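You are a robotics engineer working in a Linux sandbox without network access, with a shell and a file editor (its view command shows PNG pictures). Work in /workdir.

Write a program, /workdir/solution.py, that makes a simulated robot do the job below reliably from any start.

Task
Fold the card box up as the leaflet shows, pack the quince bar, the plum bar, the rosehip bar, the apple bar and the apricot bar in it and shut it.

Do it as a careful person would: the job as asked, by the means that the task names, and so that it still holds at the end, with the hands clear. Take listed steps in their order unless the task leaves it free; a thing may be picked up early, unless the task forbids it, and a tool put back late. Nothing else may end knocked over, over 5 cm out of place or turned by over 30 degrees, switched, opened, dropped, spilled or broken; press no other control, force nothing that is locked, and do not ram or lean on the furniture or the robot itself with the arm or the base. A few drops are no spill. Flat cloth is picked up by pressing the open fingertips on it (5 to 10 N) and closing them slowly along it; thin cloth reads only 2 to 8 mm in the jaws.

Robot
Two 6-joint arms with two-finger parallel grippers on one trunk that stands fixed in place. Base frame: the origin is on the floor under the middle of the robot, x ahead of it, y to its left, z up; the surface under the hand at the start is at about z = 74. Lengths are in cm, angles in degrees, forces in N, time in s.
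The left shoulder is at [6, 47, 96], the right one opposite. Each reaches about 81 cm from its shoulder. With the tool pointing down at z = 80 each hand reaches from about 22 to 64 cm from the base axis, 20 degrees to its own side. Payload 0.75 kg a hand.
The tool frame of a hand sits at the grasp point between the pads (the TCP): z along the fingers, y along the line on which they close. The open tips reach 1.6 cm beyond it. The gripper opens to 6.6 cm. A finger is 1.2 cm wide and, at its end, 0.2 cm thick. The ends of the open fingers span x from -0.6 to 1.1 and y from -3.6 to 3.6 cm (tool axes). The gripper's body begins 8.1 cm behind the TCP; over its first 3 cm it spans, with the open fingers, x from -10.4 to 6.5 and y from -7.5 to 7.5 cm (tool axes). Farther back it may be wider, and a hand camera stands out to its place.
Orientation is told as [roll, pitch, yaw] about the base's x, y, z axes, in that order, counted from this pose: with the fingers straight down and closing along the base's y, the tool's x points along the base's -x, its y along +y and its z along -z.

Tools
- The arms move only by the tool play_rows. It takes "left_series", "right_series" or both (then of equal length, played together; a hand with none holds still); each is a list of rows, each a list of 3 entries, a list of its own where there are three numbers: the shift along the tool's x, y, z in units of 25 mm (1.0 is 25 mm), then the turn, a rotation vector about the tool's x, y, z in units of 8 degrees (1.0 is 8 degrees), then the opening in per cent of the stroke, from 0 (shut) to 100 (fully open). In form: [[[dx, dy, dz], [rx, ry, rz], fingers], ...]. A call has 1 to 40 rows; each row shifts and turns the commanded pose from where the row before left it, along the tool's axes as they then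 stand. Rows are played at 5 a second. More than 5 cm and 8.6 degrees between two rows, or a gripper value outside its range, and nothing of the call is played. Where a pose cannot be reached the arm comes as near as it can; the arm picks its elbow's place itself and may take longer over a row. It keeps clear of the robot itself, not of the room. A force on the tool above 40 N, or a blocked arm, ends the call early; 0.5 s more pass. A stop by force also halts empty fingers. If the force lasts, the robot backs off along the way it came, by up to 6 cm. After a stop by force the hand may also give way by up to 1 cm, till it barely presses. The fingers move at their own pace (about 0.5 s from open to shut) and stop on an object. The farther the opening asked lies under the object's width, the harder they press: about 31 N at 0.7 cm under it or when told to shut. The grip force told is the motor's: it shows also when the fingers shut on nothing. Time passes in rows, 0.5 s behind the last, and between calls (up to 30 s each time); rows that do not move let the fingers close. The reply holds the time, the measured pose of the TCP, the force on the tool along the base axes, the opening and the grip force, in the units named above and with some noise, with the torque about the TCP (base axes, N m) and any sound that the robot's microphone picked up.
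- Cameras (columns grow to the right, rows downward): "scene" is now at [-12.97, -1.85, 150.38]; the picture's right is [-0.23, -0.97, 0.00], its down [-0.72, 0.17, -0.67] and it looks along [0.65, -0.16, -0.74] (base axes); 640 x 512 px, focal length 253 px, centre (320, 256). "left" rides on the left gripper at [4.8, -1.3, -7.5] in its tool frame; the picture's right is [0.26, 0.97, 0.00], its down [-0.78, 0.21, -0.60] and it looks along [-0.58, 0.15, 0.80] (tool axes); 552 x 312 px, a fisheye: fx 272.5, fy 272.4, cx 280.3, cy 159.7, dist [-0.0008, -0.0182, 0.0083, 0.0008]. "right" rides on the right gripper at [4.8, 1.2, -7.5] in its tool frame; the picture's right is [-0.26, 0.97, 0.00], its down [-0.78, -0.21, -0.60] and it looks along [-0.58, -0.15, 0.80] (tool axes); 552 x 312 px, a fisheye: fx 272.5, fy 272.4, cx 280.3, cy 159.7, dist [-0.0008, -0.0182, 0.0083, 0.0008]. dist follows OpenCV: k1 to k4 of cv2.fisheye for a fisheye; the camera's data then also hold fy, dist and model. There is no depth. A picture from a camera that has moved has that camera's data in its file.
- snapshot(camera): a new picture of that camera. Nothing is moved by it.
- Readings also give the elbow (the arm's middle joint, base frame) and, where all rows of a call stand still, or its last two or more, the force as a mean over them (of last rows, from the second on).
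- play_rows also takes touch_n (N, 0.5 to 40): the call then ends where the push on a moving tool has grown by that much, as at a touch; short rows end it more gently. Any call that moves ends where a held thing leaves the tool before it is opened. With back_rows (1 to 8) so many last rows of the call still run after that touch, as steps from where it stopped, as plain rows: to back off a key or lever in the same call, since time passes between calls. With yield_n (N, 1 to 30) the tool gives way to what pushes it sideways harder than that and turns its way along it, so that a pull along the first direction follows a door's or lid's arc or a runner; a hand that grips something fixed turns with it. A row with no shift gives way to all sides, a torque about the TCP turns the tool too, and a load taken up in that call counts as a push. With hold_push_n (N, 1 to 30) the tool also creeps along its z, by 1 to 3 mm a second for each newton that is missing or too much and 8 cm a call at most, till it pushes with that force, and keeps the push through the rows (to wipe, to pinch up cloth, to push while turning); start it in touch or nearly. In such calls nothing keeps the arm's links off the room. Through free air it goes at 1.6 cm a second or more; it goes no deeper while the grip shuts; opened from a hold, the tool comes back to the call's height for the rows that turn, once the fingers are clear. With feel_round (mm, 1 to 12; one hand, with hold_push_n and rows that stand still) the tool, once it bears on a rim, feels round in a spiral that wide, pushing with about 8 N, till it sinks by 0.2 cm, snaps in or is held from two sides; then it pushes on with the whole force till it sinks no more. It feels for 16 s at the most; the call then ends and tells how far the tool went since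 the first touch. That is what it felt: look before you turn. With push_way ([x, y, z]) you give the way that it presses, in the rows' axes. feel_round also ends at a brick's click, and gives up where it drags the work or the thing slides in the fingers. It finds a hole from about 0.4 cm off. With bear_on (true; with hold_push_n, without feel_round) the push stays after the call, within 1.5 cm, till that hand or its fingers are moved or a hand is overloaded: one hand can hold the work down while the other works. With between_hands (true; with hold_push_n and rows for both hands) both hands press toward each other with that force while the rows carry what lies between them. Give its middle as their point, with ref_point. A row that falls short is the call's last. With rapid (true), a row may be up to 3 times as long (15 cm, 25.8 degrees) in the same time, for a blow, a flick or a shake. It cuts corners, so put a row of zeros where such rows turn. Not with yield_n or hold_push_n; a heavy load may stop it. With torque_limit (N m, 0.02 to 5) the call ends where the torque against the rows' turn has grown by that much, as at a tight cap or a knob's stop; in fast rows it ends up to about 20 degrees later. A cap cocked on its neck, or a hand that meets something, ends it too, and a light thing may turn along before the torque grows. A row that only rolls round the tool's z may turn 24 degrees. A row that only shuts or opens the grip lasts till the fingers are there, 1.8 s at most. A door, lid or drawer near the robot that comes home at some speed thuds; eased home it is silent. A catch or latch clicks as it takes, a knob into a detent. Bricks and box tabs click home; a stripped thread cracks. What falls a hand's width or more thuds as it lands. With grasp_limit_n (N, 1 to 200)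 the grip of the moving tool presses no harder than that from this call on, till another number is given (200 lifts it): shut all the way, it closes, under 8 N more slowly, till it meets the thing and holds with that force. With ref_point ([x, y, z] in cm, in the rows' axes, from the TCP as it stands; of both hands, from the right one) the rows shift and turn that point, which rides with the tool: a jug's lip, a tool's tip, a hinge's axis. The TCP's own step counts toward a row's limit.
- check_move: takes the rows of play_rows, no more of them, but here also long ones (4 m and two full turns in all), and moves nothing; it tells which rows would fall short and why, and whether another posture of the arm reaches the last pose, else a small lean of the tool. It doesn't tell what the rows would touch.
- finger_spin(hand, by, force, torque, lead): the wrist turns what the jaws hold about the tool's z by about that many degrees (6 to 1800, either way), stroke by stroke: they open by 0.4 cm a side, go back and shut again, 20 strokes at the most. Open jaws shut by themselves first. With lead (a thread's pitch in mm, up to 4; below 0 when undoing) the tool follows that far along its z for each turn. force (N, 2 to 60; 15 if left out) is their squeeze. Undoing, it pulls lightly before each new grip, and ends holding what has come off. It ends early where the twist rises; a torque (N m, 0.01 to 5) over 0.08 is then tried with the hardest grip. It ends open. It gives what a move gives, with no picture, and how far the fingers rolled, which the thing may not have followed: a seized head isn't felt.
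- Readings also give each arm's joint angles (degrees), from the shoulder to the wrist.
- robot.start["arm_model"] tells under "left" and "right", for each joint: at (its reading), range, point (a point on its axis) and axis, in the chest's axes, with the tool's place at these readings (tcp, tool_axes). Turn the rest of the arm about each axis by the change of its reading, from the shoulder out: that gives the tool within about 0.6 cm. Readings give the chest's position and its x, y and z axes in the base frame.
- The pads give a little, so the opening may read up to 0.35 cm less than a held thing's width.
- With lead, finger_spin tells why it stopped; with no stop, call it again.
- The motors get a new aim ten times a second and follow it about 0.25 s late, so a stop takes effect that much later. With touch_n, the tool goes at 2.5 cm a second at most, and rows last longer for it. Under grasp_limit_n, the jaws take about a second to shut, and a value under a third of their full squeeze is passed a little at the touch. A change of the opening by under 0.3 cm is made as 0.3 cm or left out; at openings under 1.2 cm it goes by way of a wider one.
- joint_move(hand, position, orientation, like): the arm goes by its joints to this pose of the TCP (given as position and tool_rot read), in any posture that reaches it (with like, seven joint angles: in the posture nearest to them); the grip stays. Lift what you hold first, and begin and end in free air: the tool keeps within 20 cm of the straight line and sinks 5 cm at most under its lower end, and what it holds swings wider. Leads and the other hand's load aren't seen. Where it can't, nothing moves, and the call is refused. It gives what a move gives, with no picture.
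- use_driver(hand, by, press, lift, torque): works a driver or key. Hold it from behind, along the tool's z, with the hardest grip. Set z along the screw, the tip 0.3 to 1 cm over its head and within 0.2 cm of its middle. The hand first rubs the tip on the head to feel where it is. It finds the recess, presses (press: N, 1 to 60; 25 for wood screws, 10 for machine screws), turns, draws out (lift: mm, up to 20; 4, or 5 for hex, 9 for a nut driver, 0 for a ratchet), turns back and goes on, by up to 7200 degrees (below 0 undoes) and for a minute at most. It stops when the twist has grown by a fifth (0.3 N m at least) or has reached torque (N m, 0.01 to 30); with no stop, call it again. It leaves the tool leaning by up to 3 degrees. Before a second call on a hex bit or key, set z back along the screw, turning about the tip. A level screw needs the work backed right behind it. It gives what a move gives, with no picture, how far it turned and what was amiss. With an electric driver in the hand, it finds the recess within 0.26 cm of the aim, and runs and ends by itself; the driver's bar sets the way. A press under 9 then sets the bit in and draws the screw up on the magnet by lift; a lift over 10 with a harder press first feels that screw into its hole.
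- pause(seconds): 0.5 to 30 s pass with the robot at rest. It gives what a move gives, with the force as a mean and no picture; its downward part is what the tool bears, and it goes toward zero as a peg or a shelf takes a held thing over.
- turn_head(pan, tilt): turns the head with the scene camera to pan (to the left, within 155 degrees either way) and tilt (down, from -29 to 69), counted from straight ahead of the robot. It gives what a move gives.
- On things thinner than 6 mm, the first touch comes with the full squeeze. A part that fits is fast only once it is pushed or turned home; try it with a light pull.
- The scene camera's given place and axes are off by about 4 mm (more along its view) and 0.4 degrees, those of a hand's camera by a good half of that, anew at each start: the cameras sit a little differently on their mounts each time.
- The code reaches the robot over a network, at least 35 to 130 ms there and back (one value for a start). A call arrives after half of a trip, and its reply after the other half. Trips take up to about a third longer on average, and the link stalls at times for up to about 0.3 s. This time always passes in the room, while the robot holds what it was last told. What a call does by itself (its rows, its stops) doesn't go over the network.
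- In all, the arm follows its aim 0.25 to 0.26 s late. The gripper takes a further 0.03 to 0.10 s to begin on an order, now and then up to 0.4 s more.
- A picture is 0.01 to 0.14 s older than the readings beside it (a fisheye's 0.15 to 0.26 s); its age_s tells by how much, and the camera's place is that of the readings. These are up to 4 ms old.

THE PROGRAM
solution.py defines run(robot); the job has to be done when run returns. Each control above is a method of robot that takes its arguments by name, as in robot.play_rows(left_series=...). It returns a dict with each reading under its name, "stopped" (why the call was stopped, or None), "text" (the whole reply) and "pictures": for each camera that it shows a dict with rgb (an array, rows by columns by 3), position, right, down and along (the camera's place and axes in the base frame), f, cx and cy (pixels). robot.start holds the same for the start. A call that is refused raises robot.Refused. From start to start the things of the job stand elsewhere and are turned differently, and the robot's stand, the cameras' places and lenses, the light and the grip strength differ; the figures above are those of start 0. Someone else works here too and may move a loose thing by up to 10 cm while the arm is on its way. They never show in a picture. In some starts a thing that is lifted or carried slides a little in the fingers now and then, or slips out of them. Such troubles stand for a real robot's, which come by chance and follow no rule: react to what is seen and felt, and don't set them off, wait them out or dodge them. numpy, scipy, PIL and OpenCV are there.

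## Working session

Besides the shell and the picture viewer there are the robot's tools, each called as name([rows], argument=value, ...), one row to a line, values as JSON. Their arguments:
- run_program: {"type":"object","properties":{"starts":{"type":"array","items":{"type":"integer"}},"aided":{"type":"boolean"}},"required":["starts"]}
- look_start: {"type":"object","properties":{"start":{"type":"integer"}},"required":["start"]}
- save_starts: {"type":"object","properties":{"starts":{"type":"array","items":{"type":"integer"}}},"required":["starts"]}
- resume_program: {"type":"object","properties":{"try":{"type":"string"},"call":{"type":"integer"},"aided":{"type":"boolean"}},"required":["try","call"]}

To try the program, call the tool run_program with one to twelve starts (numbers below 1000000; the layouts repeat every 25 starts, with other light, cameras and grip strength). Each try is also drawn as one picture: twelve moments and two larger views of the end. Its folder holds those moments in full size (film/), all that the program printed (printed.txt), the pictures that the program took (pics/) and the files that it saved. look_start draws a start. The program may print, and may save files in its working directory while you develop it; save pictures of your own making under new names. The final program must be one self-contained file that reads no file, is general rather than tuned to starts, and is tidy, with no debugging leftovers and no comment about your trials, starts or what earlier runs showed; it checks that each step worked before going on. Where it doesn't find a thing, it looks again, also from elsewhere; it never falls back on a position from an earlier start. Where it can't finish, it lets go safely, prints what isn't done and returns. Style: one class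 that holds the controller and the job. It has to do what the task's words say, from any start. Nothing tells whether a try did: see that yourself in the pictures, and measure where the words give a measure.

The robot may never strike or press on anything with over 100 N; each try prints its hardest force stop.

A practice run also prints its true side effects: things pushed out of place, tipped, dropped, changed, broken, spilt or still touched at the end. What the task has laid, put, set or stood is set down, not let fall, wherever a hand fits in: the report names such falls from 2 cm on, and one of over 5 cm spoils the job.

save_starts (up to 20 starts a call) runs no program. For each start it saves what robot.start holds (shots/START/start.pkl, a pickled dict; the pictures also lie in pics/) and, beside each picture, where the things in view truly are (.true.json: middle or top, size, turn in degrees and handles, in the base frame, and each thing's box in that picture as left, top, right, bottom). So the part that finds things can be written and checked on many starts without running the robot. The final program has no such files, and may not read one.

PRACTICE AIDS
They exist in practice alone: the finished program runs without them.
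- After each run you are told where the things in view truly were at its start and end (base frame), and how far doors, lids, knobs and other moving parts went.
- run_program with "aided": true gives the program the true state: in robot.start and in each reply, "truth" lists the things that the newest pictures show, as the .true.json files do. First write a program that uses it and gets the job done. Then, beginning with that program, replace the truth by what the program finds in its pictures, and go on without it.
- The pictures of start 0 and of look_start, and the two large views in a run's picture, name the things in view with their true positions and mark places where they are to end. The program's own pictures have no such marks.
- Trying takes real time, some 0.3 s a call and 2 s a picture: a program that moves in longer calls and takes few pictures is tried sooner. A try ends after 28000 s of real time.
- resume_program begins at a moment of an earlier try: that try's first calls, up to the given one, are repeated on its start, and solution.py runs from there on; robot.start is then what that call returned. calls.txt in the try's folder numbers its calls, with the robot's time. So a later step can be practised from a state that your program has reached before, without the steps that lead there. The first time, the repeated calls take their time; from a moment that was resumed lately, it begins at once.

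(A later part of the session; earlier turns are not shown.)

```bash
cd /workdir; cat src/e_fold.py
```

```text
    # ------------------------------------------------------------------ holding the box

    def wedge_pose(self, beyond, height, width=STROKE):
        """The left hand's pose with its lower fingertip this far beyond the inner wall's free edge."""
        R = tool_axes(self.box.axes @ (-Y * cos(42) - Z * sin(42)), -Z)
        return at(self.box, 1, 18.25 + beyond, height) - R @ fingertip(1, width), R

    def draw_near(self):
        """Drag the blank under a fingertip till the left hand reaches its front edge."""
        for _ in range(6):
            edge, yaw = at(self.box, 0, 18.25, 0), heading(self.box.axes)
            if self.reaches("left", *self.wedge_pose(1.5, 6), 56) and edge[0] > 32 and abs(yaw) < 28 and edge[1] > -12:
                return
            goal = thing(BOX, (38, -19, TABLE), turn(-3 * Z))

            def outcome(spot):
                it = self.box
                for left in range(8, 0, -1):
                    arm, step = it.axes @ (spot + 8.5 * Y), (at(goal, spot) - at(it, spot)) / left
                    spin = turn(np.degrees(np.cross(arm, step)) / (arm @ arm + 14.5 ** 2))
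                    it = thing(BOX, *swung((it.origin + step, it.axes), at(it, spot) + step, spin))
                return abs(heading(it.axes) + 3)

            spots = [spot for spot in grid((-5, 0, 5), np.arange(-21, 8, 3.5), 0) if not -15 < spot[1] < -8.5]
            spots = [spot for spot in spots if all(
                self.reaches("right", at(it, spot), self.outward("right", at(it, spot)), 55) for it in (self.box, goal))]
            self.check(spots, "the blank is out of reach")
            spot = min(spots, key=outcome)
            a, b = at(self.box, spot + 0.3 * Z), at(goal, spot + 0.3 * Z)
            self.press("right", a, self.outward("right", a), 0, 10)
            R = self.outward("right", b)
            push = -10 * Z + 4 * unit(b - a)
            self.move(0.8, right=[(*self.aim("right"), 0, push), (b - R @ fingertip(), R, 0, push)])
            self.shift("right", 8 * Z)
            self.rest("right")
            self.see_box()
        self.check(False, "the blank could not be drawn within reach")

    def take_inner_wall(self):
        """While the right hand holds the floor down, the left gets a finger under the front edge and pinches it."""
        self.see_box()
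        self.draw_near()
        self.press("right", at(self.box, 1, 0, 0.3), self.outward("right", self.box.origin), 0, 15)
        self.fly(left=(*self.wedge_pose(1.5, 6), 100))
        self.box = thing(BOX, *self.sighted("left"), self.box.angles)
        v = self.box.axes @ Y

        def stop(beyond, height, ahead=0, down=0):
            return (*self.wedge_pose(beyond, height), 100, -ahead * v - down * Z)

        self.move(left=[stop(1.2, 0.8)])
        self.move(0.25, left=[stop(1, 0.2, 0, 2), stop(0, 0.2, 2, 2), stop(0, 0.2, 7, 1)])
        self.move(0.25, left=[stop(0, 0.2, 7), stop(0, 1.2, 7, -1), stop(0.2, 1.2), stop(0.9, 1.2),
                              stop(0.7, 0.2, 0, 3), stop(0, 0.2, 3, 3), stop(-0.7, 0.2, 7, 3)])
        self.move(0.3, left=[stop(-1, 0.3, 5), stop(-3.5, 1.8, 4, -2)])
        self.move(0.4, left=[(*self.wedge_pose(-3.5, 1.8, 0.3), 0)])
        self.grip("left", 0, grasp_limit_n=200)
        self.shift("right", 8 * Z)
        self.rest("right")
        self.check(self.width("left") > 0.1, "the left hand did not get hold of the blank")
        self.box.angles.update(HANDLE_BENDS)
        self.handle = self.aim("left")

    def sighted(self, hand):
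        """The box's pose as a hand's own camera sees it."""
        self.wait(0.6)
        seen = fit([self.look(hand)], self.box, (0.3, 0.3, 0, 0, 0, 0.5), dict.fromkeys(CREASES, 3), (10, 6, 4, 3, 2))
        self.check(len(seen.matched) > 15, "the box is not where it was")
        return seen.origin, seen.axes

    def take_front_wall(self):
        """The left hand pinches the locked front wall from above."""
        self.see_box()
        R = tool_axes(self.box.axes @ (X * sin(15) - Z * cos(15)), self.box.axes @ Y)
        p = at(self.box, 0, 9.33, 1.5) - R @ fingertip()
        self.fly(left=(p + 6 * Z, R, 55))
        self.move(left=[(p, R)])
        self.grip("left", 0, grasp_limit_n=200)
        self.check(0.5 < self.width("left") < 1.3, "the left hand did not get hold of the front wall")
        self.handle = p, R

    def place(self, x, y, yaw):
        """The left hand takes the box, unless it has it, and brings it to this place; gives the view of it."""
        for _ in range(4):
            if not self.handle:
                self.take_front_wall() if self.box.angles.get("inner wall", 0) > 80 else self.take_inner_wall()
            goal, (p, R) = np.array([x, y, TABLE]), self.handle
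            p1, R1 = swung((p + goal - self.box.origin, R), goal, turn(Z * yaw) @ self.box.axes.T)
            self.move(1.5, 4, left=[(p + Z, R), (p1 + Z, R1), (p1, R1)])
            self.handle, self.box = (p1, R1), thing(BOX, goal, turn(Z * yaw), self.box.angles)
            view = self.see_box()
            if self.width("left") < 0.1:
                self.let_go("left")
            elif norm(self.box.origin - goal) < 1.3 and abs(heading(self.box.axes) - yaw) < 3.5:
                return view
        self.check(False, "the box could not be put in place")

    # ------------------------------------------------------------------ folding

    def pinch_upright(self, tipped, plate, crease, out, lean, flip):
        """The left hand tips the box, the right pinches a plate that then sticks out, and stands it up as the box comes down."""
        self.move(left=[tipped(t)[0] for t in (0.2, 0.5, 1)])
        R, t = frames(self.see_tipped(tipped(1)[1]))[BOX[plate].parent]
        parent = thing(BOX, t, R)
        now = max(0, self.box.angles.get(plate, 0))
        start, (along, face) = max(38, now), (turn(BOX[plate].axis * now) @ way for way in (out, Z))
        p, R = pinch_pose(parent, crease + 0.7 * face, out, start, 1.05, lean, flip, 5)
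        ahead = p + parent.axes @ (4.5 * along + 1.5 * face)
        self.fly(right=(ahead - 3 * R[:, 2] + 2 * Z, R, 75))
        self.move(1, right=[(ahead, R), (p, R)])
        self.move(0.5, right=[(*pinch_pose(parent, crease, out, start, 1.05, lean, flip, 1.5), 23)])
        self.grip("right", 0, grasp_limit_n=200)
        self.check(self.width("right") > 0.1, f"the right hand did not get hold of the {plate}")
        parts = np.linspace(0, 1, 12)[1:]
        self.move(3, 8, left=[tipped(1 - t)[0] for t in parts],
                  right=[pinch_pose(tipped(1 - t)[1], crease + 0.2 * Z, out, start + (90 - start) * t, 1.05, lean, flip)
                         for t in parts])

    def tipping(self, pivot, axis, angle):
        """For a part of the way, the left hand's pose and the box, as they tip about a line on the table."""
        def tipped(part):
            swing = at(self.box, pivot, 0), turn(self.box.axes @ axis * angle * part)
            return swung(self.handle, *swing), thing(BOX, *swung((self.box.origin, self.box.axes), *swing), self.box.angles)
        return tipped

    def fold_side(self, name, place, flip):
        """Card springs back to three fifths of its fold, so a side is taken far beyond upright and held there."""
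        self.place(*place)
        box, (p, R), out = self.box, self.handle, np.cross(Z, BOX[name].axis)
        crease, straight = BOX[name].crease - 2 * Y, turn(box.axes @ X * -24) @ R
        tip = swung((p + R @ fingertip(), R), at(box, 0, 9.67, 0.15), turn(box.axes @ X * -16))[0]
        rolling = self.tipping(-out[:2] * (13.25 if out[0] < 0 else 11.5), BOX[name].axis, 26)

        def tipped(part):
            it, ease = rolling(part)[1], 1 - (1 - part) ** 2
            it.angles.update({crease: angle * (1 - ease) + 3 * ease for crease, angle in HANDLE_BENDS.items()})
            it.angles["front wall"] = 13
            axes = turn(turn_of(straight @ R.T) * ease) @ R
            held = (p + R @ fingertip()) * (1 - ease) + tip * ease - axes @ fingertip()
            return (it.origin + it.axes @ box.axes.T @ (held - box.origin) + 0.3 * ease * Z, it.axes @ box.axes.T @ axes), it

        def held(fold, width=0.3):
            return pinch_pose(box, crease, out, fold, 2.7, -8, flip, width)

        def fork(fold, force):
            face, axes = box.axes @ (Z * cos(fold) - out * sin(fold)), held(136)[1]
            p, R = held(fold)
            return p + R @ fingertip(-flip, 0.3) - axes @ fingertip(-flip, 1.45), axes, 22, face * force

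        self.pinch_upright(tipped, name, crease, out, -8, flip)
        self.grip("right", 25)
        self.move(right=[held(90)])
        self.grip("right", 0)
        self.check(self.width("right") > 0.1, f"the {name} slipped from the fingers")
        self.move(right=[held(fold) for fold in np.linspace(90, 136, 11)[1:]])
        self.grip("right", 22)
        self.move(0.3, right=[fork(139, 4), fork(154, 5)])
        self.grip("right", 22, fork(154, 5)[3] - 2 * Z)
        self.wait(8)
        self.move(3, 7, right=[fork(136, 2)] + [held(fold, 1.45) for fold in np.linspace(136, 84, 8)[1:]])
        self.grip("right", 40)
        self.shift("right", 6 * Z)
        end = name.split()[0]
        self.box.angles.update({name: 78, end + " front ear": -13, end + " back ear": -8})

    def fold(self, name, least, method, *details):
        """Fold a plate by one of these methods, and see that it stays folded by at least this much."""
        if not (self.retrying and self.see_fold(name) >= least):
            method(name, *details)
            self.rest("right")
            self.check(self.see_fold(name) >= least, f"the {name} did not stay folded")

    def fold_ear(self, name, place, flip):
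        """The right hand pinches an ear from above and twists it in; a front ear is lifted over the wall top first."""
        self.place(*place)
        box, side, end = self.box, BOX[name].parent, np.sign(BOX[name].crease[1])
        out = np.cross(Z, BOX[side].axis)
        up, face = out * cos(87) + Z * sin(87), Z * cos(87) - out * sin(87)

        def held(it, fold, above=0):
            along = end * Y * cos(fold) + face * sin(fold)
            R = it.axes @ tool_axes(-up, np.cross(along, up) * flip)
            return at(it, BOX[side].crease + end * 9.33 * Y + 2.2 * up + 3.7 * along + above * Z) - R @ fingertip(), R

        def lifted(part, fold):
            it, (p, R) = self.tipping((0, -9.66), X, 15)(part)[1], self.handle
            start = np.array(list(HANDLE_BENDS.values()))
            bends = start * (1 - part) + np.array([-5, 3, 5]) * part
            axes = turn(box.axes @ X * (15 * part + sum(bends - start))) @ R
            tip = p + R @ fingertip() + at(it, 9.67 * Y + wall_chain(*bends[:2])) - at(box, 9.67 * Y + wall_chain(*start[:2]))
            return (tip - axes @ fingertip(), axes, 0, -6 * part * Z), (*held(it, fold), 0, 6 * part * Z)

        first, over = box.angles[name], max(30, box.angles[name])
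        self.fly(right=(*held(box, first, 6), 55))
        self.move(1.5, right=[held(box, first)])
        self.grip("right", 0)
        self.check(self.width("right") > 0.1, f"the right hand did not get hold of the {name}")
        if end > 0:
            for parts, folds in ((np.linspace(0, 1, 9)[1:], [first] * 8), ([1] * 7, np.linspace(first, over, 8)[1:]),
                                 (np.interp(range(21), (4, 16), (1, 0)), np.linspace(over, 152, 22)[1:])):
                left, right = zip(*map(lifted, parts, folds))
                self.move(3, 8, left=left, right=right)
        else:
            self.move(right=[held(box, fold) for fold in np.linspace(first, 152, 27)[1:]])
        self.check(self.width("right") > 0.1, f"the {name} slipped from the fingers")
        self.wait(7)
        self.move(3, 8, right=[held(box, fold) for fold in np.linspace(152, 88, 11)[1:]])
        self.grip("right", 22)
        self.shift("right", 6 * Z)
        self.box.angles.update({name: 88, side: 86})

    def fold_front_wall(self):
        """With the floor held down, the left hand ploughs the inner wall over the ears and clicks its tabs home."""
        self.place(37, -8, -5)
        box, v, self.clicks = self.box, self.box.axes @ Y, 0
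        self.press("right", at(box, 0, -2.5, 0.3), tool_axes(v * sin(30) - Z * cos(30), box.axes @ X), 100, 20)

        def finger(y, z, lean, width, side=-1):
            R = tool_axes(-v * sin(lean) - Z * cos(lean), v * cos(lean) - Z * sin(lean))
            return at(box, 0, y, z) - R @ fingertip(side, width), R, width / STROKE * 100

        def rising(radius, a, lean):
            return (*finger(9.67 + radius * cos(a), 0.15 + radius * sin(a), lean, 0), 1.3 * (Z * cos(a) - v * sin(a)))

        def ploughing(a):
            top, push = np.interp(a, (90, 120, 190, 230), (90, 105, 170, 180)), np.array([-sin(a), cos(a)])
            y, z = ((9.67, 4.25) + 0.68 * np.array([cos(top), sin(top)]) + 2.5 * np.array([cos(a), sin(a)])
                    - push * np.interp(a, (90, 180, 270), (0.35, 0.2, 0.15)))
            lean = np.interp(a, (90, 180, 225), (28, 10, 6))
            width = np.interp(a, (90, 140, 180, 205, 225, 250, 270), (0, 3, 5, 4.2, 3.3, 2.1, 1.1))
            return (*finger(y, z, lean, width), (v * push[0] * (a < 180) + Z * push[1]) * np.interp(a, (90, 115), (1.5, 4)))

        (p, R), start, raising = self.handle, np.array(list(HANDLE_BENDS.values())), []
        for t in np.linspace(0, 1, 10)[1:]:
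            bends = start * (1 - t) + np.array([70, 7, 7]) * t
            axes = turn(box.axes @ X * sum(bends - start)) @ R
            tip = p + R @ fingertip() + box.axes @ (wall_chain(*bends[:2]) - wall_chain(*start[:2]))
            raising.append((tip - axes @ fingertip(), axes))
        self.move(left=raising)
        self.wait(4)
        self.move(2, 8, left=raising[-2:3:-1])
        self.grip("left", 30)
        self.handle, (p, R) = None, self.aim("left")
        self.move(left=[(p - 5.5 * R[:, 2], R), finger(21, 6, 45, 0), finger(19.5, 2, 45, 0), rising(7.3, 15, 45)])
        self.move(left=[rising(np.interp(a, (50, 85), (7.2, 7)), a, np.interp(a, (50, 85), (45, 28)))
                        for a in np.linspace(20, 85, 10)])
        for a in range(90, 270, 30):
            self.move(left=[ploughing(b) for b in np.linspace(a, a + 30, 6)[1:]])
        self.grip("left", 40)
        self.move(0.5, left=[(*finger(9.85, 1.1, 0, 2.6, 1), -2 * Z)])
        self.grip("left", 0, -3 * v)
        for lean in (9, -3) * 6:
            self.move(1, 3, left=[(*finger(9.85, 1.1, lean, 1.3, 1)[:2], 0, -3 * v)])
            if self.clicks >= 2 and lean < 0:
                break
        self.check(self.clicks >= 2, "the front wall's tabs did not click home")
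        self.grip("left", 50)
        self.shift("left", 7 * Z)
        self.shift("right", 9 * Z)
        self.rest(*HANDS)
        self.box.angles.update({"front wall": 89, "wall top": 80, "inner wall": 99})

    def fold_lid_part(self, name, place, tipping, lean, flip, most):
        """Fold a wing or the flap over to the angle most while the lid still lies on the table."""
        self.place(*place)
        box, out = self.box, np.cross(Z, BOX[name].axis)
        crease = BOX[name].crease - 23 * Y * abs(out[0])
        reach = 2.0 if most > 125 else 1.05
        self.pinch_upright(self.tipping(tipping[0], BOX[name].axis, tipping[1]), name, crease, out, lean, flip)

        def held(fold):
            return pinch_pose(box, crease, out, fold, reach, lean, flip)

        if most > 125:
            self.grip("right", 25)
            self.move(right=[held(90)])
            self.grip("right", 0)
        self.move(right=[held(fold) for fold in np.arange(most, 90, -5)[::-1]])
        self.check(self.width("right") > 0.1, f"the {name} slipped from the fingers")
        self.wait(5)
        self.move(3, 7, right=[held(fold) for fold in np.linspace(most, SPRING_BACK * most + 5, 9)[1:]])
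        self.grip("right", 30)
        self.shift("right", -4 * self.aim("right")[1][:, 2], 4 * Z)
        self.box.angles[name] = SPRING_BACK * most

    def flatten_flap(self, name):
        """One fingertip stands on the lid while the other draws the flap nearly flat, so that it stays upright."""
        self.place(36, -4, 10)
        box, v = self.box, self.box.axes @ Y

        def clamp(lean, width, above=0, force=14):
            R = pinch_pose(box, BOX[name].crease, -Y, 90 + lean, 1, 0, 1)[1]
            load = -force * (Z - v * 0.15 * (width < 6))
            return at(box, 0, -28, 0.3 + above) - R @ fingertip(1, width), R, width / STROKE * 100, load

        self.fly(right=clamp(15, 6.4, 6)[:3])
        self.move(1, right=[clamp(15, 6.4, 1, 0), clamp(15, 6.4, 0, 0), clamp(15, 6.4)])
        for lean, width in ((22, 5), (25, 3.7), (20, 2.8), (10, 2.2)):
            self.move(0.3, 2, right=[clamp(lean, width)])
        self.wait(6)
        self.move(0.6, right=[clamp(22, 5), clamp(15, 6.4), clamp(15, 6.4, 6, 0)])
        self.box.angles[name] = 102

    def on_lid(self, angles, u, along, depth):
        """A point this far along the lid from its crease and this deep inside it, and the lid's inner normal."""
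        R, t = frames(bent(self.box, angles))["lid"]
        return R @ (u, -13.74 - along, depth) + t, R @ Z

    def raise_lid(self):
        """The right hand's lower finger goes under the lid and swings it up about the back wall's crease."""
        self.place(34.5, -0.5, -5)
        v = self.box.axes @ Y

        def finger(point, elevation):
            R = tool_axes(v * cos(elevation) - Z * sin(elevation), Z)
            return point - R @ fingertip(-1, STROKE), R, 100

        def under(back, lid, along, elevation):
            return finger(self.on_lid({"back wall": back, "lid": lid}, 0, along, -0.3)[0], elevation)

        self.fly(right=finger(at(self.box, 0, -38, 12), 25))
        self.move(left=[self.tipping((0, 9.82), X, -10)(1)[0]], right=[finger(at(self.box, 0, -37, 3.5), 25)])
        self.move(right=[finger(at(self.box, 0, -28.5, 3.5), 25)])
        self.move(1, left=[self.handle], right=[under(18, 5, 14.8, 25)])
        self.move(right=[under(back, 10, np.interp(back, (18, 90), (14.8, 16)), np.interp(back, (30, 90), (25, 45)))
                         for back in np.linspace(18, 90, 17)[1:]] + [under(90, 25, 16, 45)])
        self.wait(6)
        self.move(right=[under(80, 20, 16, 40), under(65, 15, 16, 33), under(48, 10, 16, 25)])
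        away = -self.aim("right")[1][:, 2]
        self.shift("right", 7 * away - Z, 2 * away + 7 * Z)
        self.let_go("left")
        self.rest("right")
        self.box.angles.update(lid_angles(48))
        self.check(self.see_lid() >= 35, "the lid did not stay up")

    def shut_lid(self):
        """Push the lid over, squeeze its sprung wings in between both hands, and press it down."""
        self.place(35, -7, -10)

        def point(opened, u, depth=2.35):
            return self.on_lid(lid_angles(opened), u, 14, depth)

        def right(opened, u, force=0):
            roll, elevation = np.interp(opened, (40, 90), (3, 21)), np.interp(opened, (75, 125, 180), (19, 42, 60))
            (tip, face), (across, v, _) = point(opened, u, STROKE * sin(roll)), self.box.axes.T
            closing = across * cos(roll) + face * sin(roll)
            z = v * cos(elevation) - Z * sin(elevation)
            R = tool_axes(z - closing * (z @ closing), -closing)
            return tip - R @ fingertip(-1, STROKE), R, 100, -force * across

        def left(opened, u, force=0):
            across, v, _ = self.box.axes.T
            R = tool_axes(0.57 * across - 0.15 * v - 0.8 * Z, v)
            return point(opened, -u - 0.15)[0] - R @ fingertip(), R, 0, force * across

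        (p, R, *_), (across, v, _) = right(40, 11.5), self.box.axes.T
        self.fly(right=(p - 7 * R[:, 2] + 2 * across, R, 100))
        self.move(right=[right(opened, 11.5) for opened in np.linspace(40, 119, 15)])
        self.grip("left", 60)
        self.shift("left", 3.3 * Z + v, 0.7 * Z + 6 * v)
        self.handle = None
        self.box.angles.update(lid_angles(119))
        self.see_box()
        p, R, *_ = left(119, 14)
        self.fly(left=(p + 9 * v, R, 0))
        self.move(left=[left(119, 14), left(119, 11.3)], right=[right(119, 11.3)])
        for u, force in ((9.9, 0), (9.7, 2), (9.4, 4), (9, 6), (8.5, 8)):
            self.move(0.25, left=[left(119, u, force)] * 2, right=[right(119, u, force)] * 2)
        way = np.linspace(119, 156, 13)[1:]
        self.move(left=[left(opened, 8.5, 8) for opened in way], right=[right(opened, 8.5, 8) for opened in way])
        self.move(0.4, left=[left(156, 9), left(156, 11.5)], right=[right(156, 9), right(156, 11.5)])
        self.shift("left", 8 * Z)
        self.rest("left")
        self.move(right=[right(opened, 11.5) for opened in np.linspace(156, 180, 9)[1:]])
        self.grip("right", 100, -5 * Z)
        self.wait(8)
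        self.shift("right", 12 * Z)
        self.rest("right")
        self.box.angles.update(lid_angles(180))
        self.check(self.see_lid() >= 175, "the lid did not stay shut")

    # ------------------------------------------------------------------ the whole job

    def let_go(self, hand):
        """A hand sets down a bar that it still has, opens, draws back and rests."""
        if self.arms[hand].grip == 0 and self.width(hand) > 3.5:
            p, R = self.aim(hand)
            with suppress(RuntimeError):
                self.play({hand: self.trace(hand, [(p + Z * (TABLE + 2 - p[2]), R)], 0.5, 5)}, touch_n=5)
        self.grip(hand, min(100, max(self.arms[hand].grip, (self.width(hand) + 2) / STROKE * 100)))
        p, R = self.aim(hand)
        with suppress(RuntimeError):
            self.shift(hand, -5 * R[:, 2], 5 * Z)
        self.handle = None if hand == "left" else self.handle
        self.rest(hand)

    def recover(self, keep_box):
        """After a trouble the hands draw back; the left may keep its hold on the box, which it lays down."""
        for hand in HANDS[::-1]:
            for _ in range(3):
                with suppress(RuntimeError, self.robot.Refused):
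                    if hand == "left" and self.handle:
                        self.move(left=[self.handle])
                    if not (self.resting(hand) or hand == "left" and self.handle and keep_box and self.width(hand) > 0.1):
                        self.let_go(hand)
                    break

    def steps(self):
        fold, side, ear, part = self.fold, self.fold_side, self.fold_ear, self.fold_lid_part
        return [
            ("look at the blank", self.calibrate),
            ("clear the work area", self.clear_work_area),
            ("fold the near side", lambda: fold("near side", 68, side, (39.5, -17, -4), -1)),
            ("fold the far side", lambda: fold("far side", 68, side, (36, -19, -15), 1)),
            ("fold the far front ear", lambda: fold("far front ear", 75, ear, (35, -21.5, -10), 1)),
            ("fold the far back ear", lambda: fold("far back ear", 75, ear, (35, -21.5, -10), 1)),
            ("fold the near front ear", lambda: fold("near front ear", 75, ear, (41.5, -17, 0), -1)),
            ("fold the near back ear", lambda: fold("near back ear", 75, ear, (41.5, -17, 0), -1)),
            ("lock the front wall", self.fold_front_wall),
            ("fold the near wing", lambda: fold("near wing", 55, part, (36, -4, 10), ((11.9, 0), 20), -10, -1, 118)),
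            ("fold the flap", lambda: fold("flap", 65, part, (36, -4, 10), ((0, 9.82), 10), 0, 1, 138)),
            ("crease the flap", lambda: fold("flap", 95, self.flatten_flap)),
            ("fold the far wing", lambda: fold("far wing", 55, part, (40, -4, -18), ((-10.3, 0), 20), -10, 1, 115)),
            ("raise the lid", self.raise_lid),
            ("pack the bars", self.pack),
            ("shut the box", self.shut_lid),
        ]

    def run(self):
        steps = self.steps()
        for done, (text, step) in enumerate(steps):
            for tried in range(TRIES):
                self.retrying = tried > 0
                try:
                    step()
                    break
                except (RuntimeError, self.robot.Refused) as trouble:
                    print(f"Trouble with the step '{text}': {trouble}.")
                    self.recover(keep_box=tried < TRIES - 1)
            else:
                print("Not done: " + ", ".join(text for text, _ in steps[done:]) + ".")
                return
        print("The box is folded, packed and shut.")


def run(robot):
    BoxJob(robot).run()
```

```bash
cd /workdir; cat src/a_maths.py src/d_bars.py
```

```text
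"""Fold a flat card box, pack five bars in it and shut it, with two arms.

Lengths are in cm, angles in degrees, forces in N. The box's own axes are u (to its far side wall),
v (to its front wall, which lies to the robot's left) and up.
"""
import re
from contextlib import suppress
from types import SimpleNamespace

import cv2
import numpy as np
from scipy.ndimage import map_coordinates
from scipy.optimize import least_squares
from scipy.spatial.transform import Rotation

X, Y, Z = np.eye(3)
TABLE = 74.0


# ---------------------------------------------------------------------- geometry

def sin(a):
    return np.sin(np.radians(a))


def cos(a):
    return np.cos(np.radians(a))


def norm(v):
    return float(np.linalg.norm(v))


def unit(v):
    return np.asarray(v, float) / np.linalg.norm(v, axis=-1, keepdims=True)


def turn(v):
    """Rotation matrix of a rotation vector."""
    a = np.sqrt(v[0] ** 2 + v[1] ** 2 + v[2] ** 2)
    if a < 1e-9:
        return np.eye(3)
    k = np.array([[0, -v[2], v[1]], [v[2], 0, -v[0]], [-v[1], v[0], 0]]) / a
    return np.eye(3) + sin(a) * k + (1 - cos(a)) * k @ k


def turn_of(m):
    return np.degrees(Rotation.from_matrix(m).as_rotvec())


def heading(axes):
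    return np.degrees(np.arctan2(axes[1, 0] - axes[0, 1], axes[0, 0] + axes[1, 1]))


def tool_axes(z, y):
    """Tool frame with the fingers along z, closing as nearly along y as they can."""
    z = unit(z)
    y = unit(np.asarray(y, float) - z * np.dot(y, z))
    return np.column_stack([np.cross(y, z), y, z])


# ---------------------------------------------------------------------- the arms

HANDS = ("left", "right")
JOINTS = [0, 1, 3, 4, 5, 6]
TOOL_DOWN = np.diag([-1.0, 1.0, -1.0])
JOINT_DRAG = np.array([0.28, 0.65, 0.65, 0.15, 0.2, 0.28])    # how far friction holds a joint back
JOINT_SAG = np.array([0, 0.2, 0.1, 0, 0, 0])
JOINT_STIFFNESS = np.array([0.9, 4.6, 4.0, 0.22, 0.65, 0.2])  # N m per degree
STROKE = 6.6
WRIST = 20.0
# usual size of an arm's errors: joint offsets, the camera's shift and turn, the shoulder's shift and turn
ARM_ERRORS = np.r_[1.5, 1.5, 1.5, 4, 3, 4, [0.2] * 3, [0.25] * 3, [0.8] * 3, [0.5] * 3]
SCENE_ERRORS = np.r_[[0.5] * 3, [0.4] * 3]


def forward(arm, q):
    """Tool position, axes and Jacobian (per degree) of an ideal arm."""
    rot, shift, points, axes = np.eye(3), np.zeros(3), [], []
    for point, axis, angle in zip(arm.points, arm.axes, q - arm.q0):
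        points.append(rot @ point + shift)
        axes.append(rot @ axis)
        rot = rot @ turn(axis * angle)
        shift = points[-1] - rot @ point
    p, axes = rot @ arm.p0 + shift, np.array(axes)
    return p, rot @ arm.R0, np.vstack([np.radians(np.cross(axes, p - np.array(points))).T, axes.T])


def inverse(arm, p, R, q):
    """Joint angles near q that give an ideal arm this pose, or None."""
    q = np.array(q, float)
    for _ in range(40):
        p1, R1, jac = forward(arm, q)
        err = np.r_[p - p1, turn_of(R @ R1.T)]
        if np.abs(err).max() < 2e-3:
            return q
        step = np.linalg.solve(jac.T @ jac + 1e-4 * np.eye(6), jac.T @ err)
        q += step * min(1, 25 / np.abs(step).max())
    return None


def true_pose(arm, q, errors=None):
    """Where the tool really is at these joint readings."""
    errors = arm.errors if errors is None else errors
    p, R, _ = forward(arm, q + errors[:6])
    lean = turn(errors[15:18])
    return arm.shoulder + lean @ (p - arm.shoulder) + errors[12:15], lean @ R


def joints_for(arm, p, R, q):
    """Joint readings near q at which the tool really has this pose, or None."""
    lean = turn(arm.errors[15:18])
    q = inverse(arm, arm.shoulder + lean.T @ (p - arm.errors[12:15] - arm.shoulder), lean.T @ R, q + arm.errors[:6])
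    if q is None:
        return None
    q = (q - arm.errors[:6] + 180) % 360 - 180
    return q if np.all(q > arm.limits[:, 0] + 1) and np.all(q < arm.limits[:, 1] - 1) else None


def posture(arm, p, R):
    """Joint readings for a pose, elbow up and wrist bent down, or None."""
    wrist, now = p - WRIST * R[:, 2] - arm.shoulder, arm.p0 - WRIST * arm.R0[:, 2] - arm.shoulder
    swing = np.degrees(np.arctan2(wrist[1], wrist[0]) - np.arctan2(now[1], now[0]))
    q = np.array([arm.q0[0] + swing * arm.axes[0][2], 10, 90, 0, 70, 0.0])
    R1 = forward(arm, q)[1]
    R1 = turn(turn_of(Rotation.align_vectors([R[:, 2]], [R1[:, 2]])[0].as_matrix())) @ R1
    q[5] = turn_of(R1.T @ R)[2] * np.sign(arm.axes[5] @ arm.R0[:, 2])
    return joints_for(arm, p, R, q)


def stretch(arm, p, R):
    """Distance from the shoulder to the wrist at a tool pose."""
    return norm(p - WRIST * R[:, 2] - arm.shoulder)


def camera_pose(arm, q, errors):
    """Where the hand's camera really is at these joint readings, and its axes."""
    p, R = true_pose(arm, q, errors)
    return p + R @ (arm.mount[0] + errors[6:9]), R @ turn(errors[9:12]) @ arm.mount[1]


def fingertip(side=0, width=0.0):
    """End of a finger's pad in the tool frame; side is +1 or -1 along the tool's y."""
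    return np.array([0.25, side * width / 2, 1.6])


    # ------------------------------------------------------------------ bars

    def can_dip(self, hand, p, R, margin):
        """Whether a hand can come down to this pose and stay clear of the robot's deck."""
        rear = min((p + R @ (x, y, -9))[0] for x, y in ((7, 0), (-12, 0), (0, 8), (0, -8)))
        return rear > 20 + margin and all(self.reaches(hand, p + by, R, 57.5 - margin) for by in (0, 5 * Z, R @ HOVER))

    def grasps(self, hand, name, tilts=(PACK_TILT, 35, 45), leads=None):
        """Ways (lead, tilt) for a hand to take a bar, the easiest first."""
        bar, ways = self.bars[name], []
        for lead in leads or (0, 180, 90, 270, 12, -12, 168, 192, 24, -24, 156, 204, 83, 97, 263, 277):
            for tilt in tilts:
                p, R = bar_grasp(bar, lead, tilt)
                tips = [p + R @ fingertip(side, 7.4) for side in (-1, 1)]
                room = min([norm(np.maximum(np.abs(other.axes.T @ (tip - other.origin))[:2] - (2.2, 2.9), 0))
                            for other in self.bars.values() if other is not bar for tip in tips] + [9])
                cost = abs((lead + 45) % 90 - 45) + 20 * (abs(sin(lead)) > 0.7) + tilt / 2 + 60 * (room < 0.8)
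                ways.append((cost + 4 * max(0, stretch(self.arms[hand], p, R) - 54), p, R, lead, tilt))
        for _, p, R, lead, tilt in sorted(ways, key=lambda way: way[0]):
            if self.can_dip(hand, p, R, 0):
                yield lead, tilt

    def packing_grasp(self, name):
        return next(self.grasps("left", name, (PACK_TILT,), (0, 180)), None)

    def pick(self, hand, name, lead, tilt):
        """Take a bar, after a look from above it; tells whether it is in the fingers."""
        expected = self.bars[name]
        p, R = bar_grasp(expected, lead, tilt)
        self.fly(**{hand: (p + R @ HOVER, R, 100)})
        self.wait(0.6)
        bar = find_bar(self.look(hand), name, self.box)
        if bar is None or norm(bar.origin - expected.origin) > 1.5:
            return False
        if bar.axes[:, 0] @ expected.axes[:, 0] < 0:
            bar.axes = bar.axes @ turn(180 * Z)
        if bar.axes[:, 0] @ expected.axes[:, 0] < cos(25):
            return False
        p, R = bar_grasp(bar, lead, tilt)
        self.move(1.5, **{hand: [(p + 3 * Z, R), (p, R), (p, R)]})
        if self.pose(hand)[0][2] < p[2] + 0.8:
            self.grip(hand, 0, grasp_limit_n=6)
            if abs(self.width(hand) - (5.7 if abs(sin(lead)) > 0.7 else 4.3)) < 0.7:
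                return True
            self.grip(hand, 100)
        self.shift(hand, 6 * Z)
        return False

    def set_down(self, hand, p, R, way):
        """Carry the bar in the fingers low over the table, then by way of these offsets to a pose, and let it go."""
        self.shift(hand, 3.5 * Z)
        self.fly(**{hand: (p + way[0], R)})
        self.check(self.width(hand) > 3.5, "a bar slipped from the fingers")
        self.move(1.5, **{hand: [(p + by, R) for by in way[1:]] + [(p + Z, R), (p, R), (p, R, 0, -1.5 * Z)]})
        self.check(self.width(hand) > 3.5, "a bar slipped from the fingers")
        self.grip(hand, min(100, (self.width(hand) + 0.7) / STROKE * 100))
        self.shift(hand, 7 * Z)

    def free_place(self, hand, view, lead, tilt):
        """A tool pose that sets a bar down beside the work, or for the right hand where the left can take it."""
        x, y = PLAN[..., 0], PLAN[..., 1]
        zone = (x > 27) & (x < 53) & ((y > PARK_LINE + 0.5) & (y < 36) if hand == "left" else (y > -8) & (y < 16))
        places = PLAN[zone & (bare_table(view, self.box) > 4.6)]
        cost = places @ (0.25, 1, 0) if hand == "left" else np.linalg.norm(places[:, :2] - (40, 4), axis=1)
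        for place in places[np.argsort(cost)][:600:3]:
            away = heading(self.outward(hand, place) @ TOOL_DOWN) - 90
            for way in (180, away, away - 25, away + 25) if hand == "left" else (away, away + 25, away - 25):
                bar = thing(BAR, place, turn(Z * way))
                if all(self.can_dip(hand, *bar_grasp(bar, 0, lean), 1.2) for lean in (tilt, PACK_TILT)):
                    return bar_grasp(bar, 0, tilt)
        self.check(False, "there is no free place for a bar")

    def park(self, names, view):
        """Move one of these bars to where the left hand can pack it, or for a start into its reach."""
        for hand in HANDS:
            for name in sorted(names, key=lambda name: -self.bars[name].origin[1]):
                way = next(self.grasps(hand, name), None)
                if way:
                    goal = self.free_place(hand, view, *way)
                    if self.pick(hand, name, *way):
                        self.set_down(hand, *goal, [3.5 * Z])
                    self.rest(hand)
                    return
        self.check(False, f"the {names[0]} bar is out of reach")

    def clear_work_area(self):
        for _ in range(14):
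            view = self.see_bars()
            astray = [name for name, bar in self.bars.items() if bar.origin[1] < PARK_LINE or not self.packing_grasp(name)]
            if not astray:
                return
            self.park(astray, view)
        self.check(False, "bars still lie where the box is to be folded")

    def free_slot(self):
        """The next place in the box for a bar: on the floor, or if no room is left there, on another bar."""
        taken = np.reshape(list(self.packed.values()), (-1, 2))
        for slot in SLOTS:
            gaps = np.abs(taken - slot)
            if np.all((gaps[:, 0] > 4) & (gaps[:, 1] > 3) | (gaps[:, 0] > 6.5) | (gaps[:, 1] > 6.5)):
                return np.r_[slot, 0.3]
        return np.r_[min(taken, key=lambda place: np.linalg.norm(SLOTS - place, axis=1).min()), 2.1]

    def pack(self):
        for _ in range(14):
            self.see_box()
            view = self.see_bars()
            if not self.bars:
                return
            ready = [name for name in self.bars if self.packing_grasp(name)]
            if not ready:
                self.park(list(self.bars), view)
                continue
            name = min(ready, key=lambda name: self.bars[name].origin[1])
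            slot = self.free_slot()
            outside = self.box.axes @ Y * (14.5 - slot[1])
            if self.pick("left", name, *self.packing_grasp(name)):
                self.carried.add(name)
                self.set_down("left", *bar_grasp(thing(BAR, at(self.box, slot), self.box.axes), 180, PACK_TILT),
                              [outside + (3.8 - slot[2]) * Z, outside + (5.9 - slot[2]) * Z, (5.9 - slot[2]) * Z])
            self.rest("left")
        self.check(False, "not all bars are in the box")
```

```bash
cd /workdir; cat src/b_things.py
```

```text
# ---------------------------------------------------------------------- the things

def mirrored(half):
    return half + flipped(half)


def flipped(points):
    return [(-u, v) for u, v in points[::-1]]


def slab(parent, crease, out, outline, thick=0.3):
    """A convex plate, hinged to its parent; all is given on the flat blank."""
    corners = np.c_[outline, np.zeros(len(outline))]
    points, tangents = [], []
    for a, b in zip(corners, np.roll(corners, -1, 0)):
        if norm(b - a) > 0.9:
            for t in np.linspace(0.3, norm(b - a) - 0.3, int(norm(b - a) / 0.45)):
                points += [a + unit(b - a) * t + Z * z for z in (0, thick)]
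                tangents += [unit(b - a)] * 2
    faces = np.vstack([np.cross(unit(np.roll(corners, -1, 0) - corners), Z), -Z, Z])
    return SimpleNamespace(
        parent=parent, crease=np.array([*crease, 0.15]), axis=np.cross([*out, 0], Z), faces=faces,
        bounds=np.r_[np.sum(faces[:-2] * corners, 1), 0, thick], middle=corners.mean(0) + Z * thick / 2,
        points=np.reshape(points, (-1, 3)), tangents=np.reshape(tangents, (-1, 3)))


SIDE = [(9.15, -9.33), (13.25, -9.33), (13.25, 9.33), (9.15, 9.33)]
FRONT_EAR = [(9.45, 9.33), (13.07, 9.33), (13.07, 12.45), (12.08, 14.48), (9.45, 14.48)]
BACK_EAR = [(9.45, -14.02), (12.07, -14.02), (13.06, -12.0), (13.06, -9.33), (9.45, -9.33)]
WING = [(8.7, -31.5), (11.92, -30.2), (11.93, -18.0), (11.5, -16.9), (10.8, -15.65), (9.7, -14.55), (8.7, -14.1)]
TAB = [(3.25, 18.25), (6.8, 18.25), (6.65, 18.53), (3.4, 18.53)]
BOX = {
    "floor": slab(None, (0, 0), (0, 0), mirrored([(9.15, -9.66), (9.15, 9.67)])),
    "far side": slab("floor", (9.15, 0), (1, 0), SIDE),
    "near side": slab("floor", (-9.15, 0), (-1, 0), flipped(SIDE)),
    "far front ear": slab("far side", (0, 9.33), (0, 1), FRONT_EAR),
    "near front ear": slab("near side", (0, 9.33), (0, 1), flipped(FRONT_EAR)),
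    "far back ear": slab("far side", (0, -9.33), (0, -1), BACK_EAR),
    "near back ear": slab("near side", (0, -9.33), (0, -1), flipped(BACK_EAR)),
    "front wall": slab("floor", (0, 9.67), (0, 1), mirrored([(9.3, 9.67), (9.3, 13.77)])),
    "wall top": slab("front wall", (0, 13.77), (0, 1), mirrored([(8.85, 13.77), (8.85, 14.45)])),
    "inner wall": slab("wall top", (0, 14.45), (0, 1), mirrored([(8.85, 14.45), (8.63, 18.25)])),
    "far tab": slab("inner wall", (0, 0), (0, 0), TAB),
    "near tab": slab("inner wall", (0, 0), (0, 0), flipped(TAB)),
    "back wall": slab("floor", (0, -9.66), (0, -1), mirrored([(9.15, -13.74), (9.15, -9.66)])),
    "lid": slab("back wall", (0, -13.74), (0, -1), mirrored([(8.7, -32.1), (8.7, -13.74)])),
    "flap": slab("lid", (0, -32.1), (0, -1), mirrored([(6.98, -35.45), (8.15, -32.1)])),
    "far wing": slab("lid", (8.7, 0), (1, 0), WING),
    "near wing": slab("lid", (-8.7, 0), (-1, 0), flipped(WING)),
}
BAR = {"bar": slab(None, (0, 0), (0, 0), mirrored([(2.2, -2.9), (2.2, 2.9)]), thick=1.8)}


def thing(shape, origin, axes, angles=()):
    return SimpleNamespace(shape=shape, origin=np.array(origin, float), axes=axes, angles=dict(angles))


def frames(it):
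    """For each plate, the turn and shift that take points of the flat shape to where they now are."""
    placed = {}
    for name, plate in it.shape.items():
        R, t = placed.get(plate.parent, (it.axes, it.origin))
        fold = turn(plate.axis * it.angles.get(name, 0))
        placed[name] = R @ fold, t + R @ (plate.crease - fold @ plate.crease)
    return placed


def changed(it, change, creases=()):
    """The thing shifted and turned in its own axes by change[:6], and bent at these creases by the rest."""
    angles = {**it.angles, **{name: it.angles.get(name, 0) + by for name, by in zip(creases, change[6:])}}
    return thing(it.shape, it.origin + it.axes @ change[:3], it.axes @ turn(change[3:6]), angles)


def covers(it, eye, points):
    """Whether the lines of sight from the eye through these points meet the thing."""
    hit = np.zeros(len(points), bool)
    for name, (R, t) in frames(it).items():
        plate = it.shape[name]
        rate = (points - eye) @ R @ plate.faces.T + 1e-12
        at = (plate.bounds - plate.faces @ R.T @ (eye - t)) / rate
        hit |= np.where(rate < 0, at, 0).max(1) < np.where(rate > 0, at, np.inf).min(1)
    return hit


# ---------------------------------------------------------------------- pictures

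def camera_axes(picture):
    return Rotation.from_matrix(np.column_stack([picture["right"], picture["down"], picture["along"]])).as_matrix()


def make_view(picture, position, axes):
    """A picture, balanced on the pale table, as maps of how pale and how coloured each pixel is."""
    rgb = cv2.GaussianBlur(picture["rgb"].astype(np.float32), (0, 0), 0.6) + 8
    view = SimpleNamespace(position=position, axes=axes, dist=picture.get("dist"),
                           focal=np.array([picture["f"], picture.get("fy", picture["f"])]),
                           centre=np.array([picture["cx"], picture["cy"]]))
    ground = np.stack(np.meshgrid(np.arange(24, 60), np.arange(-55, 30), TABLE), -1).reshape(-1, 3)
    colours = np.stack([sample(rgb[..., k], project(view, ground)) for k in range(3)], 1)
    colours = colours[np.isfinite(colours[:, 0])]
    colours = colours if len(colours) > 50 else rgb.reshape(-1, 3)
    table = colours[colours[:, 2] >= 0.75 * np.percentile(colours[:, 2], 90)]
    dim = table[table.max(1) <= max(255, np.percentile(table.max(1), 5))]
    white = np.median(dim / dim[:, 2:], 0) * np.median(table[:, 2])
    weight = (rgb / white).min(2, keepdims=True) ** 12
    glare = cv2.GaussianBlur(np.dstack([rgb * weight, weight])[::4, ::4], (0, 0), 4)
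    glare = cv2.resize(glare, rgb.shape[1::-1])
    view.rgb = rgb * (glare[..., 3:] + 0.1) / (glare[..., :3] + 0.1 * white)
    view.pale = view.rgb.min(2)
    view.tint = np.log((view.rgb.max(2) + 0.1) / (view.pale + 0.1))
    return view


def project(view, points):
    q = (points - view.position) @ view.axes
    if view.dist is None:
        return view.centre + view.focal * q[..., :2] / np.maximum(q[..., 2:], 1e-3)
    r = np.maximum(np.hypot(q[..., :1], q[..., 1:2]), 1e-9)
    angle = np.minimum(np.arctan2(r, q[..., 2:]), 1.4)
    return view.centre + view.focal * q[..., :2] / r * angle * np.polyval([*view.dist[::-1], 1], angle ** 2)


def sample(image, pixels):
    return map_coordinates(image, [pixels[..., 1] - 0.5, pixels[..., 0] - 0.5], order=1, cval=np.nan)


def silhouette(it, eye):
    """Points on the thing's outline as seen from the eye: plate, place on it, place, and the way outward."""
    names, local, points, outs = [], [], [], []
    for name, (R, t) in frames(it).items():
        plate = it.shape[name]
        world = plate.points @ R.T + t
        out = unit(np.cross(world - eye, plate.tangents @ R.T))
        outs.append(out * np.sign(np.sum(out * ((plate.points - plate.middle) @ R.T), 1))[:, None])
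        names += [name] * len(world)
        local.append(plate.points)
        points.append(world)
    parts = [np.array(names), np.vstack(local), np.vstack(points), np.vstack(outs)]
    for beyond in (0.02, 0.35, 0.8):
        free = ~covers(it, eye, parts[2] + beyond * parts[3])
        parts = [part[free] for part in parts]
    return parts


def contrast(view, inside, outside):
    """How much the pixels at these places look like a coloured thing beside the pale table, from -1 to 1."""
    a, b = project(view, inside), project(view, outside)
    step = np.clip((sample(view.tint, a) - sample(view.tint, b)) / 0.25, -1, 1)
    return np.nan_to_num(np.where(step > 0, step * (sample(view.pale, b) > sample(view.pale, a)), step))


def best_move(view, it, pivot, moves, margin):
    """The thing, moved by whichever (shift, turn about the pivot) best lays its outline on the picture's."""
    _, _, points, outs = silhouette(it, view.position)
    keep = slice(None, None, max(1, len(points) // 120))
    turns = Rotation.from_rotvec(moves[:, 3:], degrees=True).as_matrix()
    inside, outside = [(points[keep] + side * margin * outs[keep] - pivot) @ turns.transpose(0, 2, 1)
                       + pivot + moves[:, None, :3] for side in (-1, 1)]
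    best = contrast(view, inside, outside).sum(1).argmax()
    return thing(it.shape, pivot + turns[best] @ (it.origin - pivot) + moves[best, :3], turns[best] @ it.axes, it.angles)


def grid(*ranges):
    return np.stack(np.meshgrid(*ranges), -1).reshape(-1, len(ranges)).astype(float)


def find_edges(view, points, outs, reach):
    """Pixels of outline points, their normals, and how far along these an edge against the table lies (or nan)."""
    pixels = project(view, points)
    normals = unit(project(view, points + 0.02 * outs) - pixels + 1e-9)
    steps = np.arange(-reach - 3, reach + 3.1, 0.5)
    line = pixels[:, None] + steps[:, None] * normals[:, None]
    along = normals[:, None, ::-1] * (1, -1)
    pale, tint = [sum(sample(image, line + k * along) for k in (-1, 0, 1)) / 3 for image in (view.pale, view.tint)]
    slope = np.nan_to_num(pale[:, 6:-4] - pale[:, 4:-6])
    real = (tint[:, :-10] - tint[:, 10:] > 0.12) & (pale[:, 10:] > 1.12 * pale[:, :-10]) & (pale[:, 10:] > 0.3)
    before, here, after = slope[:, :-2], slope[:, 1:-1], slope[:, 2:]
    score = here * (real[:, 1:-1] & (here >= before) & (here > after))
    rows, k = np.arange(len(points)), score.argmax(1)
    fine = 0.25 * (before - after) / np.minimum(before - 2 * here + after, -1e-6)
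    return pixels, normals, np.where(score[rows, k] > 0.03, steps[6:-6][k] + fine[rows, k], np.nan)


def fit(views, guess, spread, bends=None, reaches=(6, 4, 3, 2, 2), slack=1.2):
    """Lay a thing's outline on the pictures; spread and bends tell how far pose and creases may be off."""
    creases = list(bends or ())
    prior = np.diag(np.maximum(np.r_[spread, [bends[name] for name in creases]], 1e-3) ** -2.0)
    change = np.zeros(len(prior))
    for reach in reaches:
        it = changed(guess, change, creases)
        nudged = [frames(changed(guess, change + 0.01 * way, creases)) for way in np.eye(len(change))]
        gaps, rates, plates = [], [], []
        for view in views:
            names, local, points, outs = silhouette(it, view.position)
            pixels, normals, gap = find_edges(view, points, outs, reach)
            moved = np.zeros((len(change), len(points), 3))
            for name in set(names):
                moved[:, names == name] = [local[names == name] @ f[name][0].T + f[name][1] for f in nudged]
            found = np.isfinite(gap)
            rates.append(np.sum((project(view, moved) - pixels) * normals, 2).T[found] / 0.01)
            gaps.append(gap[found])
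            plates.append(names[found])
        gap, rate, step = np.concatenate(gaps), np.vstack(rates), np.zeros(len(change))
        for scale in np.maximum(reach / np.array([1.5, 2, 3, 4]), 0.6 * slack):
            weight = (1 + ((gap - rate @ step) / scale) ** 2) ** -2
            known = rate.T @ (rate * weight[:, None])
            step = np.linalg.solve(known + prior, rate.T @ (weight * gap) - prior @ change)
        change = change + step
    it = changed(guess, change, creases)
    it.known, it.doubt = known, np.sqrt(np.diag(np.linalg.inv(known + prior)))
    it.matched = list(np.concatenate(plates)[np.abs(gap - rate @ step) < slack])
    return it


def bent(it, angles):
    return thing(it.shape, it.origin, it.axes, {**it.angles, **angles})


def best_fold(view, it, choices):
    """The thing with whichever of these angles covers most card and least bare table; the earlier wins a tie."""
    options = [bent(it, angles) for angles in choices]
    points = np.vstack([(part * plate.points[::4] + (1 - part) * plate.middle) @ R.T + t
                        for option in options for name, (R, t) in frames(option).items()
                        for plate in [it.shape[name]] for part in (0.5, 0.8, 1) if len(plate.points)])
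    pixels, once = np.unique(np.round(project(view, points)), axis=0, return_index=True)
    tint, pale = sample(view.tint, pixels), sample(view.pale, pixels)
    evidence = 1.0 * ((tint > 0.2) & (pale > 0.15)) - ((tint < 0.12) & (pale > 0.4))
    scores = np.array([evidence @ covers(option, view.position, points[once]) for option in options])
    return options[np.argmax(scores >= scores.max() - 6)]


def sighting(view, it, q=None):
    """What a fit tells of a camera's place: the thing's pose in the camera's axes, and how far to trust it."""
    scatter = np.linalg.inv(it.known / 0.8 ** 2 + 1e-3 * np.eye(6)) + np.diag(np.r_[[0.04] * 3, [0.08] * 3] ** 2)
    return (q, view.axes.T @ (it.origin - view.position), view.axes.T @ it.axes,
            np.linalg.cholesky(np.linalg.inv(scatter)).T)


def camera_errors(camera, usual, blank, sightings):
    """The errors for which camera(q, errors) sees the blank where it lies, and each sighting's misfit."""
    def misfit(errors):
        parts = []
        for q, offset, axes, trust in sightings:
            p, R = camera(q, errors)
            parts.append(trust @ np.r_[blank.axes.T @ (p + R @ offset - blank.origin), turn_of(blank.axes.T @ R @ axes)])
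        return np.r_[np.concatenate(parts), errors / usual]

    best = least_squares(misfit, np.zeros(len(usual)), x_scale=usual, max_nfev=10)
    return best.x, np.linalg.norm(best.fun[:-len(usual)].reshape(-1, 6), axis=1)


CELL = 0.4
PLAN = np.stack(np.meshgrid(np.arange(20, 74, CELL), np.arange(-30, 50, CELL), TABLE, indexing="ij"), -1)[:, :, 0]
# hue, how far it may be off, least tint, least brightness
WRAPPERS = {"quince": (55, 13, 0.25, 0.55), "plum": (290, 32, 0.2, 0.2), "rosehip": (1, 14, 0.45, 0.4),
            "apple": (100, 27, 0.28, 0.3), "apricot": (28, 11, 0.55, 0.6)}


def wrapper(view, name):
    """A map of the pixels that have this bar's colour."""
    hue, off, tint, bright = WRAPPERS[name]
    hsv = cv2.cvtColor(view.rgb.astype(np.float32), cv2.COLOR_RGB2HSV)
    return ((np.abs((hsv[..., 0] - hue + 180) % 360 - 180) < off) & (view.tint > tint) & (hsv[..., 2] > bright)) * 1.0


def find_bar(view, name, box):
    """The bar of this colour, lying on the table beside the box, or None."""
    points = PLAN + 1.3 * Z
    shown = np.nan_to_num(sample(wrapper(view, name), project(view, points)))
    shown[shown > 0] *= ~covers(box, view.position, points[shown > 0])
    blobs = cv2.GaussianBlur(shown, (0, 0), 2.2 / CELL) - cv2.GaussianBlur(shown, (0, 0), 5 / CELL)
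    best, most = None, 0.35
    for _ in range(3):
        peak = np.unravel_index(blobs.argmax(), blobs.shape)
        if blobs[peak] < 0.04:
            break
        near = np.linalg.norm(PLAN - PLAN[peak], axis=2) < 5.5
        middle = np.average(PLAN[near], 0, shown[near] + 1e-9)
        blobs[near] = 0
        zoom = view.focal[0] / norm(middle - view.position)
        reaches = np.round(np.maximum(zoom * np.array([0.8, 0.5, 0.3, 0.2]), (4, 3, 2, 2)))
        for yaw in (0, 45, 90, 135):
            moves = grid(np.arange(-1.5, 1.6, 0.5), np.arange(-1.5, 1.6, 0.5), 0, 0, 0, (-18, -9, 0, 9, 18))
            guess = best_move(view, thing(BAR, middle, turn(Z * yaw)), middle, moves, 0.5)
            bar = fit([view], guess, (1, 1, 0, 0, 0, 15), None, reaches, max(1.2, 0.1 * zoom))
            share = len(bar.matched) / len(silhouette(bar, view.position)[0])
            if share > most:
                best, most = bar, share
    return best


def find_packed(view, name, box):
    """Where in the box the bar of this colour lies, in the box's axes, or None."""
    places = grid(np.arange(-8.8, 8.9, CELL), np.arange(-9.2, 8.9, CELL), 1.8)
    shown = places[sample(wrapper(view, name), project(view, box.origin + places @ box.axes.T)) > 0.5, :2]
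    if len(shown):
        near = np.linalg.norm(shown - shown[:, None], axis=2) < 6
        shown = shown[near[near.sum(1).argmax()]]
    return shown.mean(0) if len(shown) * CELL ** 2 > 6 else None


def bare_table(view, box):
    """For each cell of the plan, how far it is to the next thing or table edge."""
    pixels = project(view, PLAN)
    bare = (sample(view.pale, pixels) > 0.4) & (sample(view.tint, pixels) < 0.17)
    bare[bare] = ~covers(box, view.position, PLAN[bare])
    return cv2.distanceTransform(cv2.medianBlur(bare.astype(np.uint8), 5), cv2.DIST_L2, 5) * CELL


def bar_grasp(bar, lead, tilt):
    """Tool pose on a bar; the fingers lean by tilt along the level way that is turned by lead from its length."""
    way = turn(Z * (heading(bar.axes) + lead)) @ Y
    R = tool_axes(way * sin(tilt) - Z * cos(tilt), np.cross(Z, way))
    return bar.origin + Z * (0.45 + 0.6 * sin(tilt)) + way * 0.5 * sin(tilt) - R @ fingertip(), R


def pinch_pose(box, crease, out, fold, reach, lean, flip, width=0.3):
    """Tool pose on a plate that stands at the angle fold, the tips reach from its crease; opens outward."""
    along = box.axes @ (out * cos(fold) + Z * sin(fold))
    face = box.axes @ (Z * cos(fold) - out * sin(fold))
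    R = tool_axes(-along * cos(lean) + box.axes @ np.cross(out, Z) * sin(lean), face * flip)
    return at(box, crease) + along * reach + face * 0.15 - R @ fingertip(flip, width), R


def at(it, *place):
    return it.origin + it.axes @ np.hstack(place)


def swung(pose, pivot, rotation):
    """A position and axes, turned about a pivot."""
    return pivot + rotation @ (pose[0] - pivot), rotation @ pose[1]


def lid_angles(opened):
    """The folds of back wall and lid when the lid has been swung this far from lying flat."""
    back = min(0.85 * opened, 90)
    return {"back wall": back, "lid": opened - back}


def wall_chain(front, top):
    """Where the inner wall's crease lies, seen from the front wall's crease."""
    return np.array([0, 4.1 * cos(front) + 0.68 * cos(front + top), 4.1 * sin(front) + 0.68 * sin(front + top)])
```

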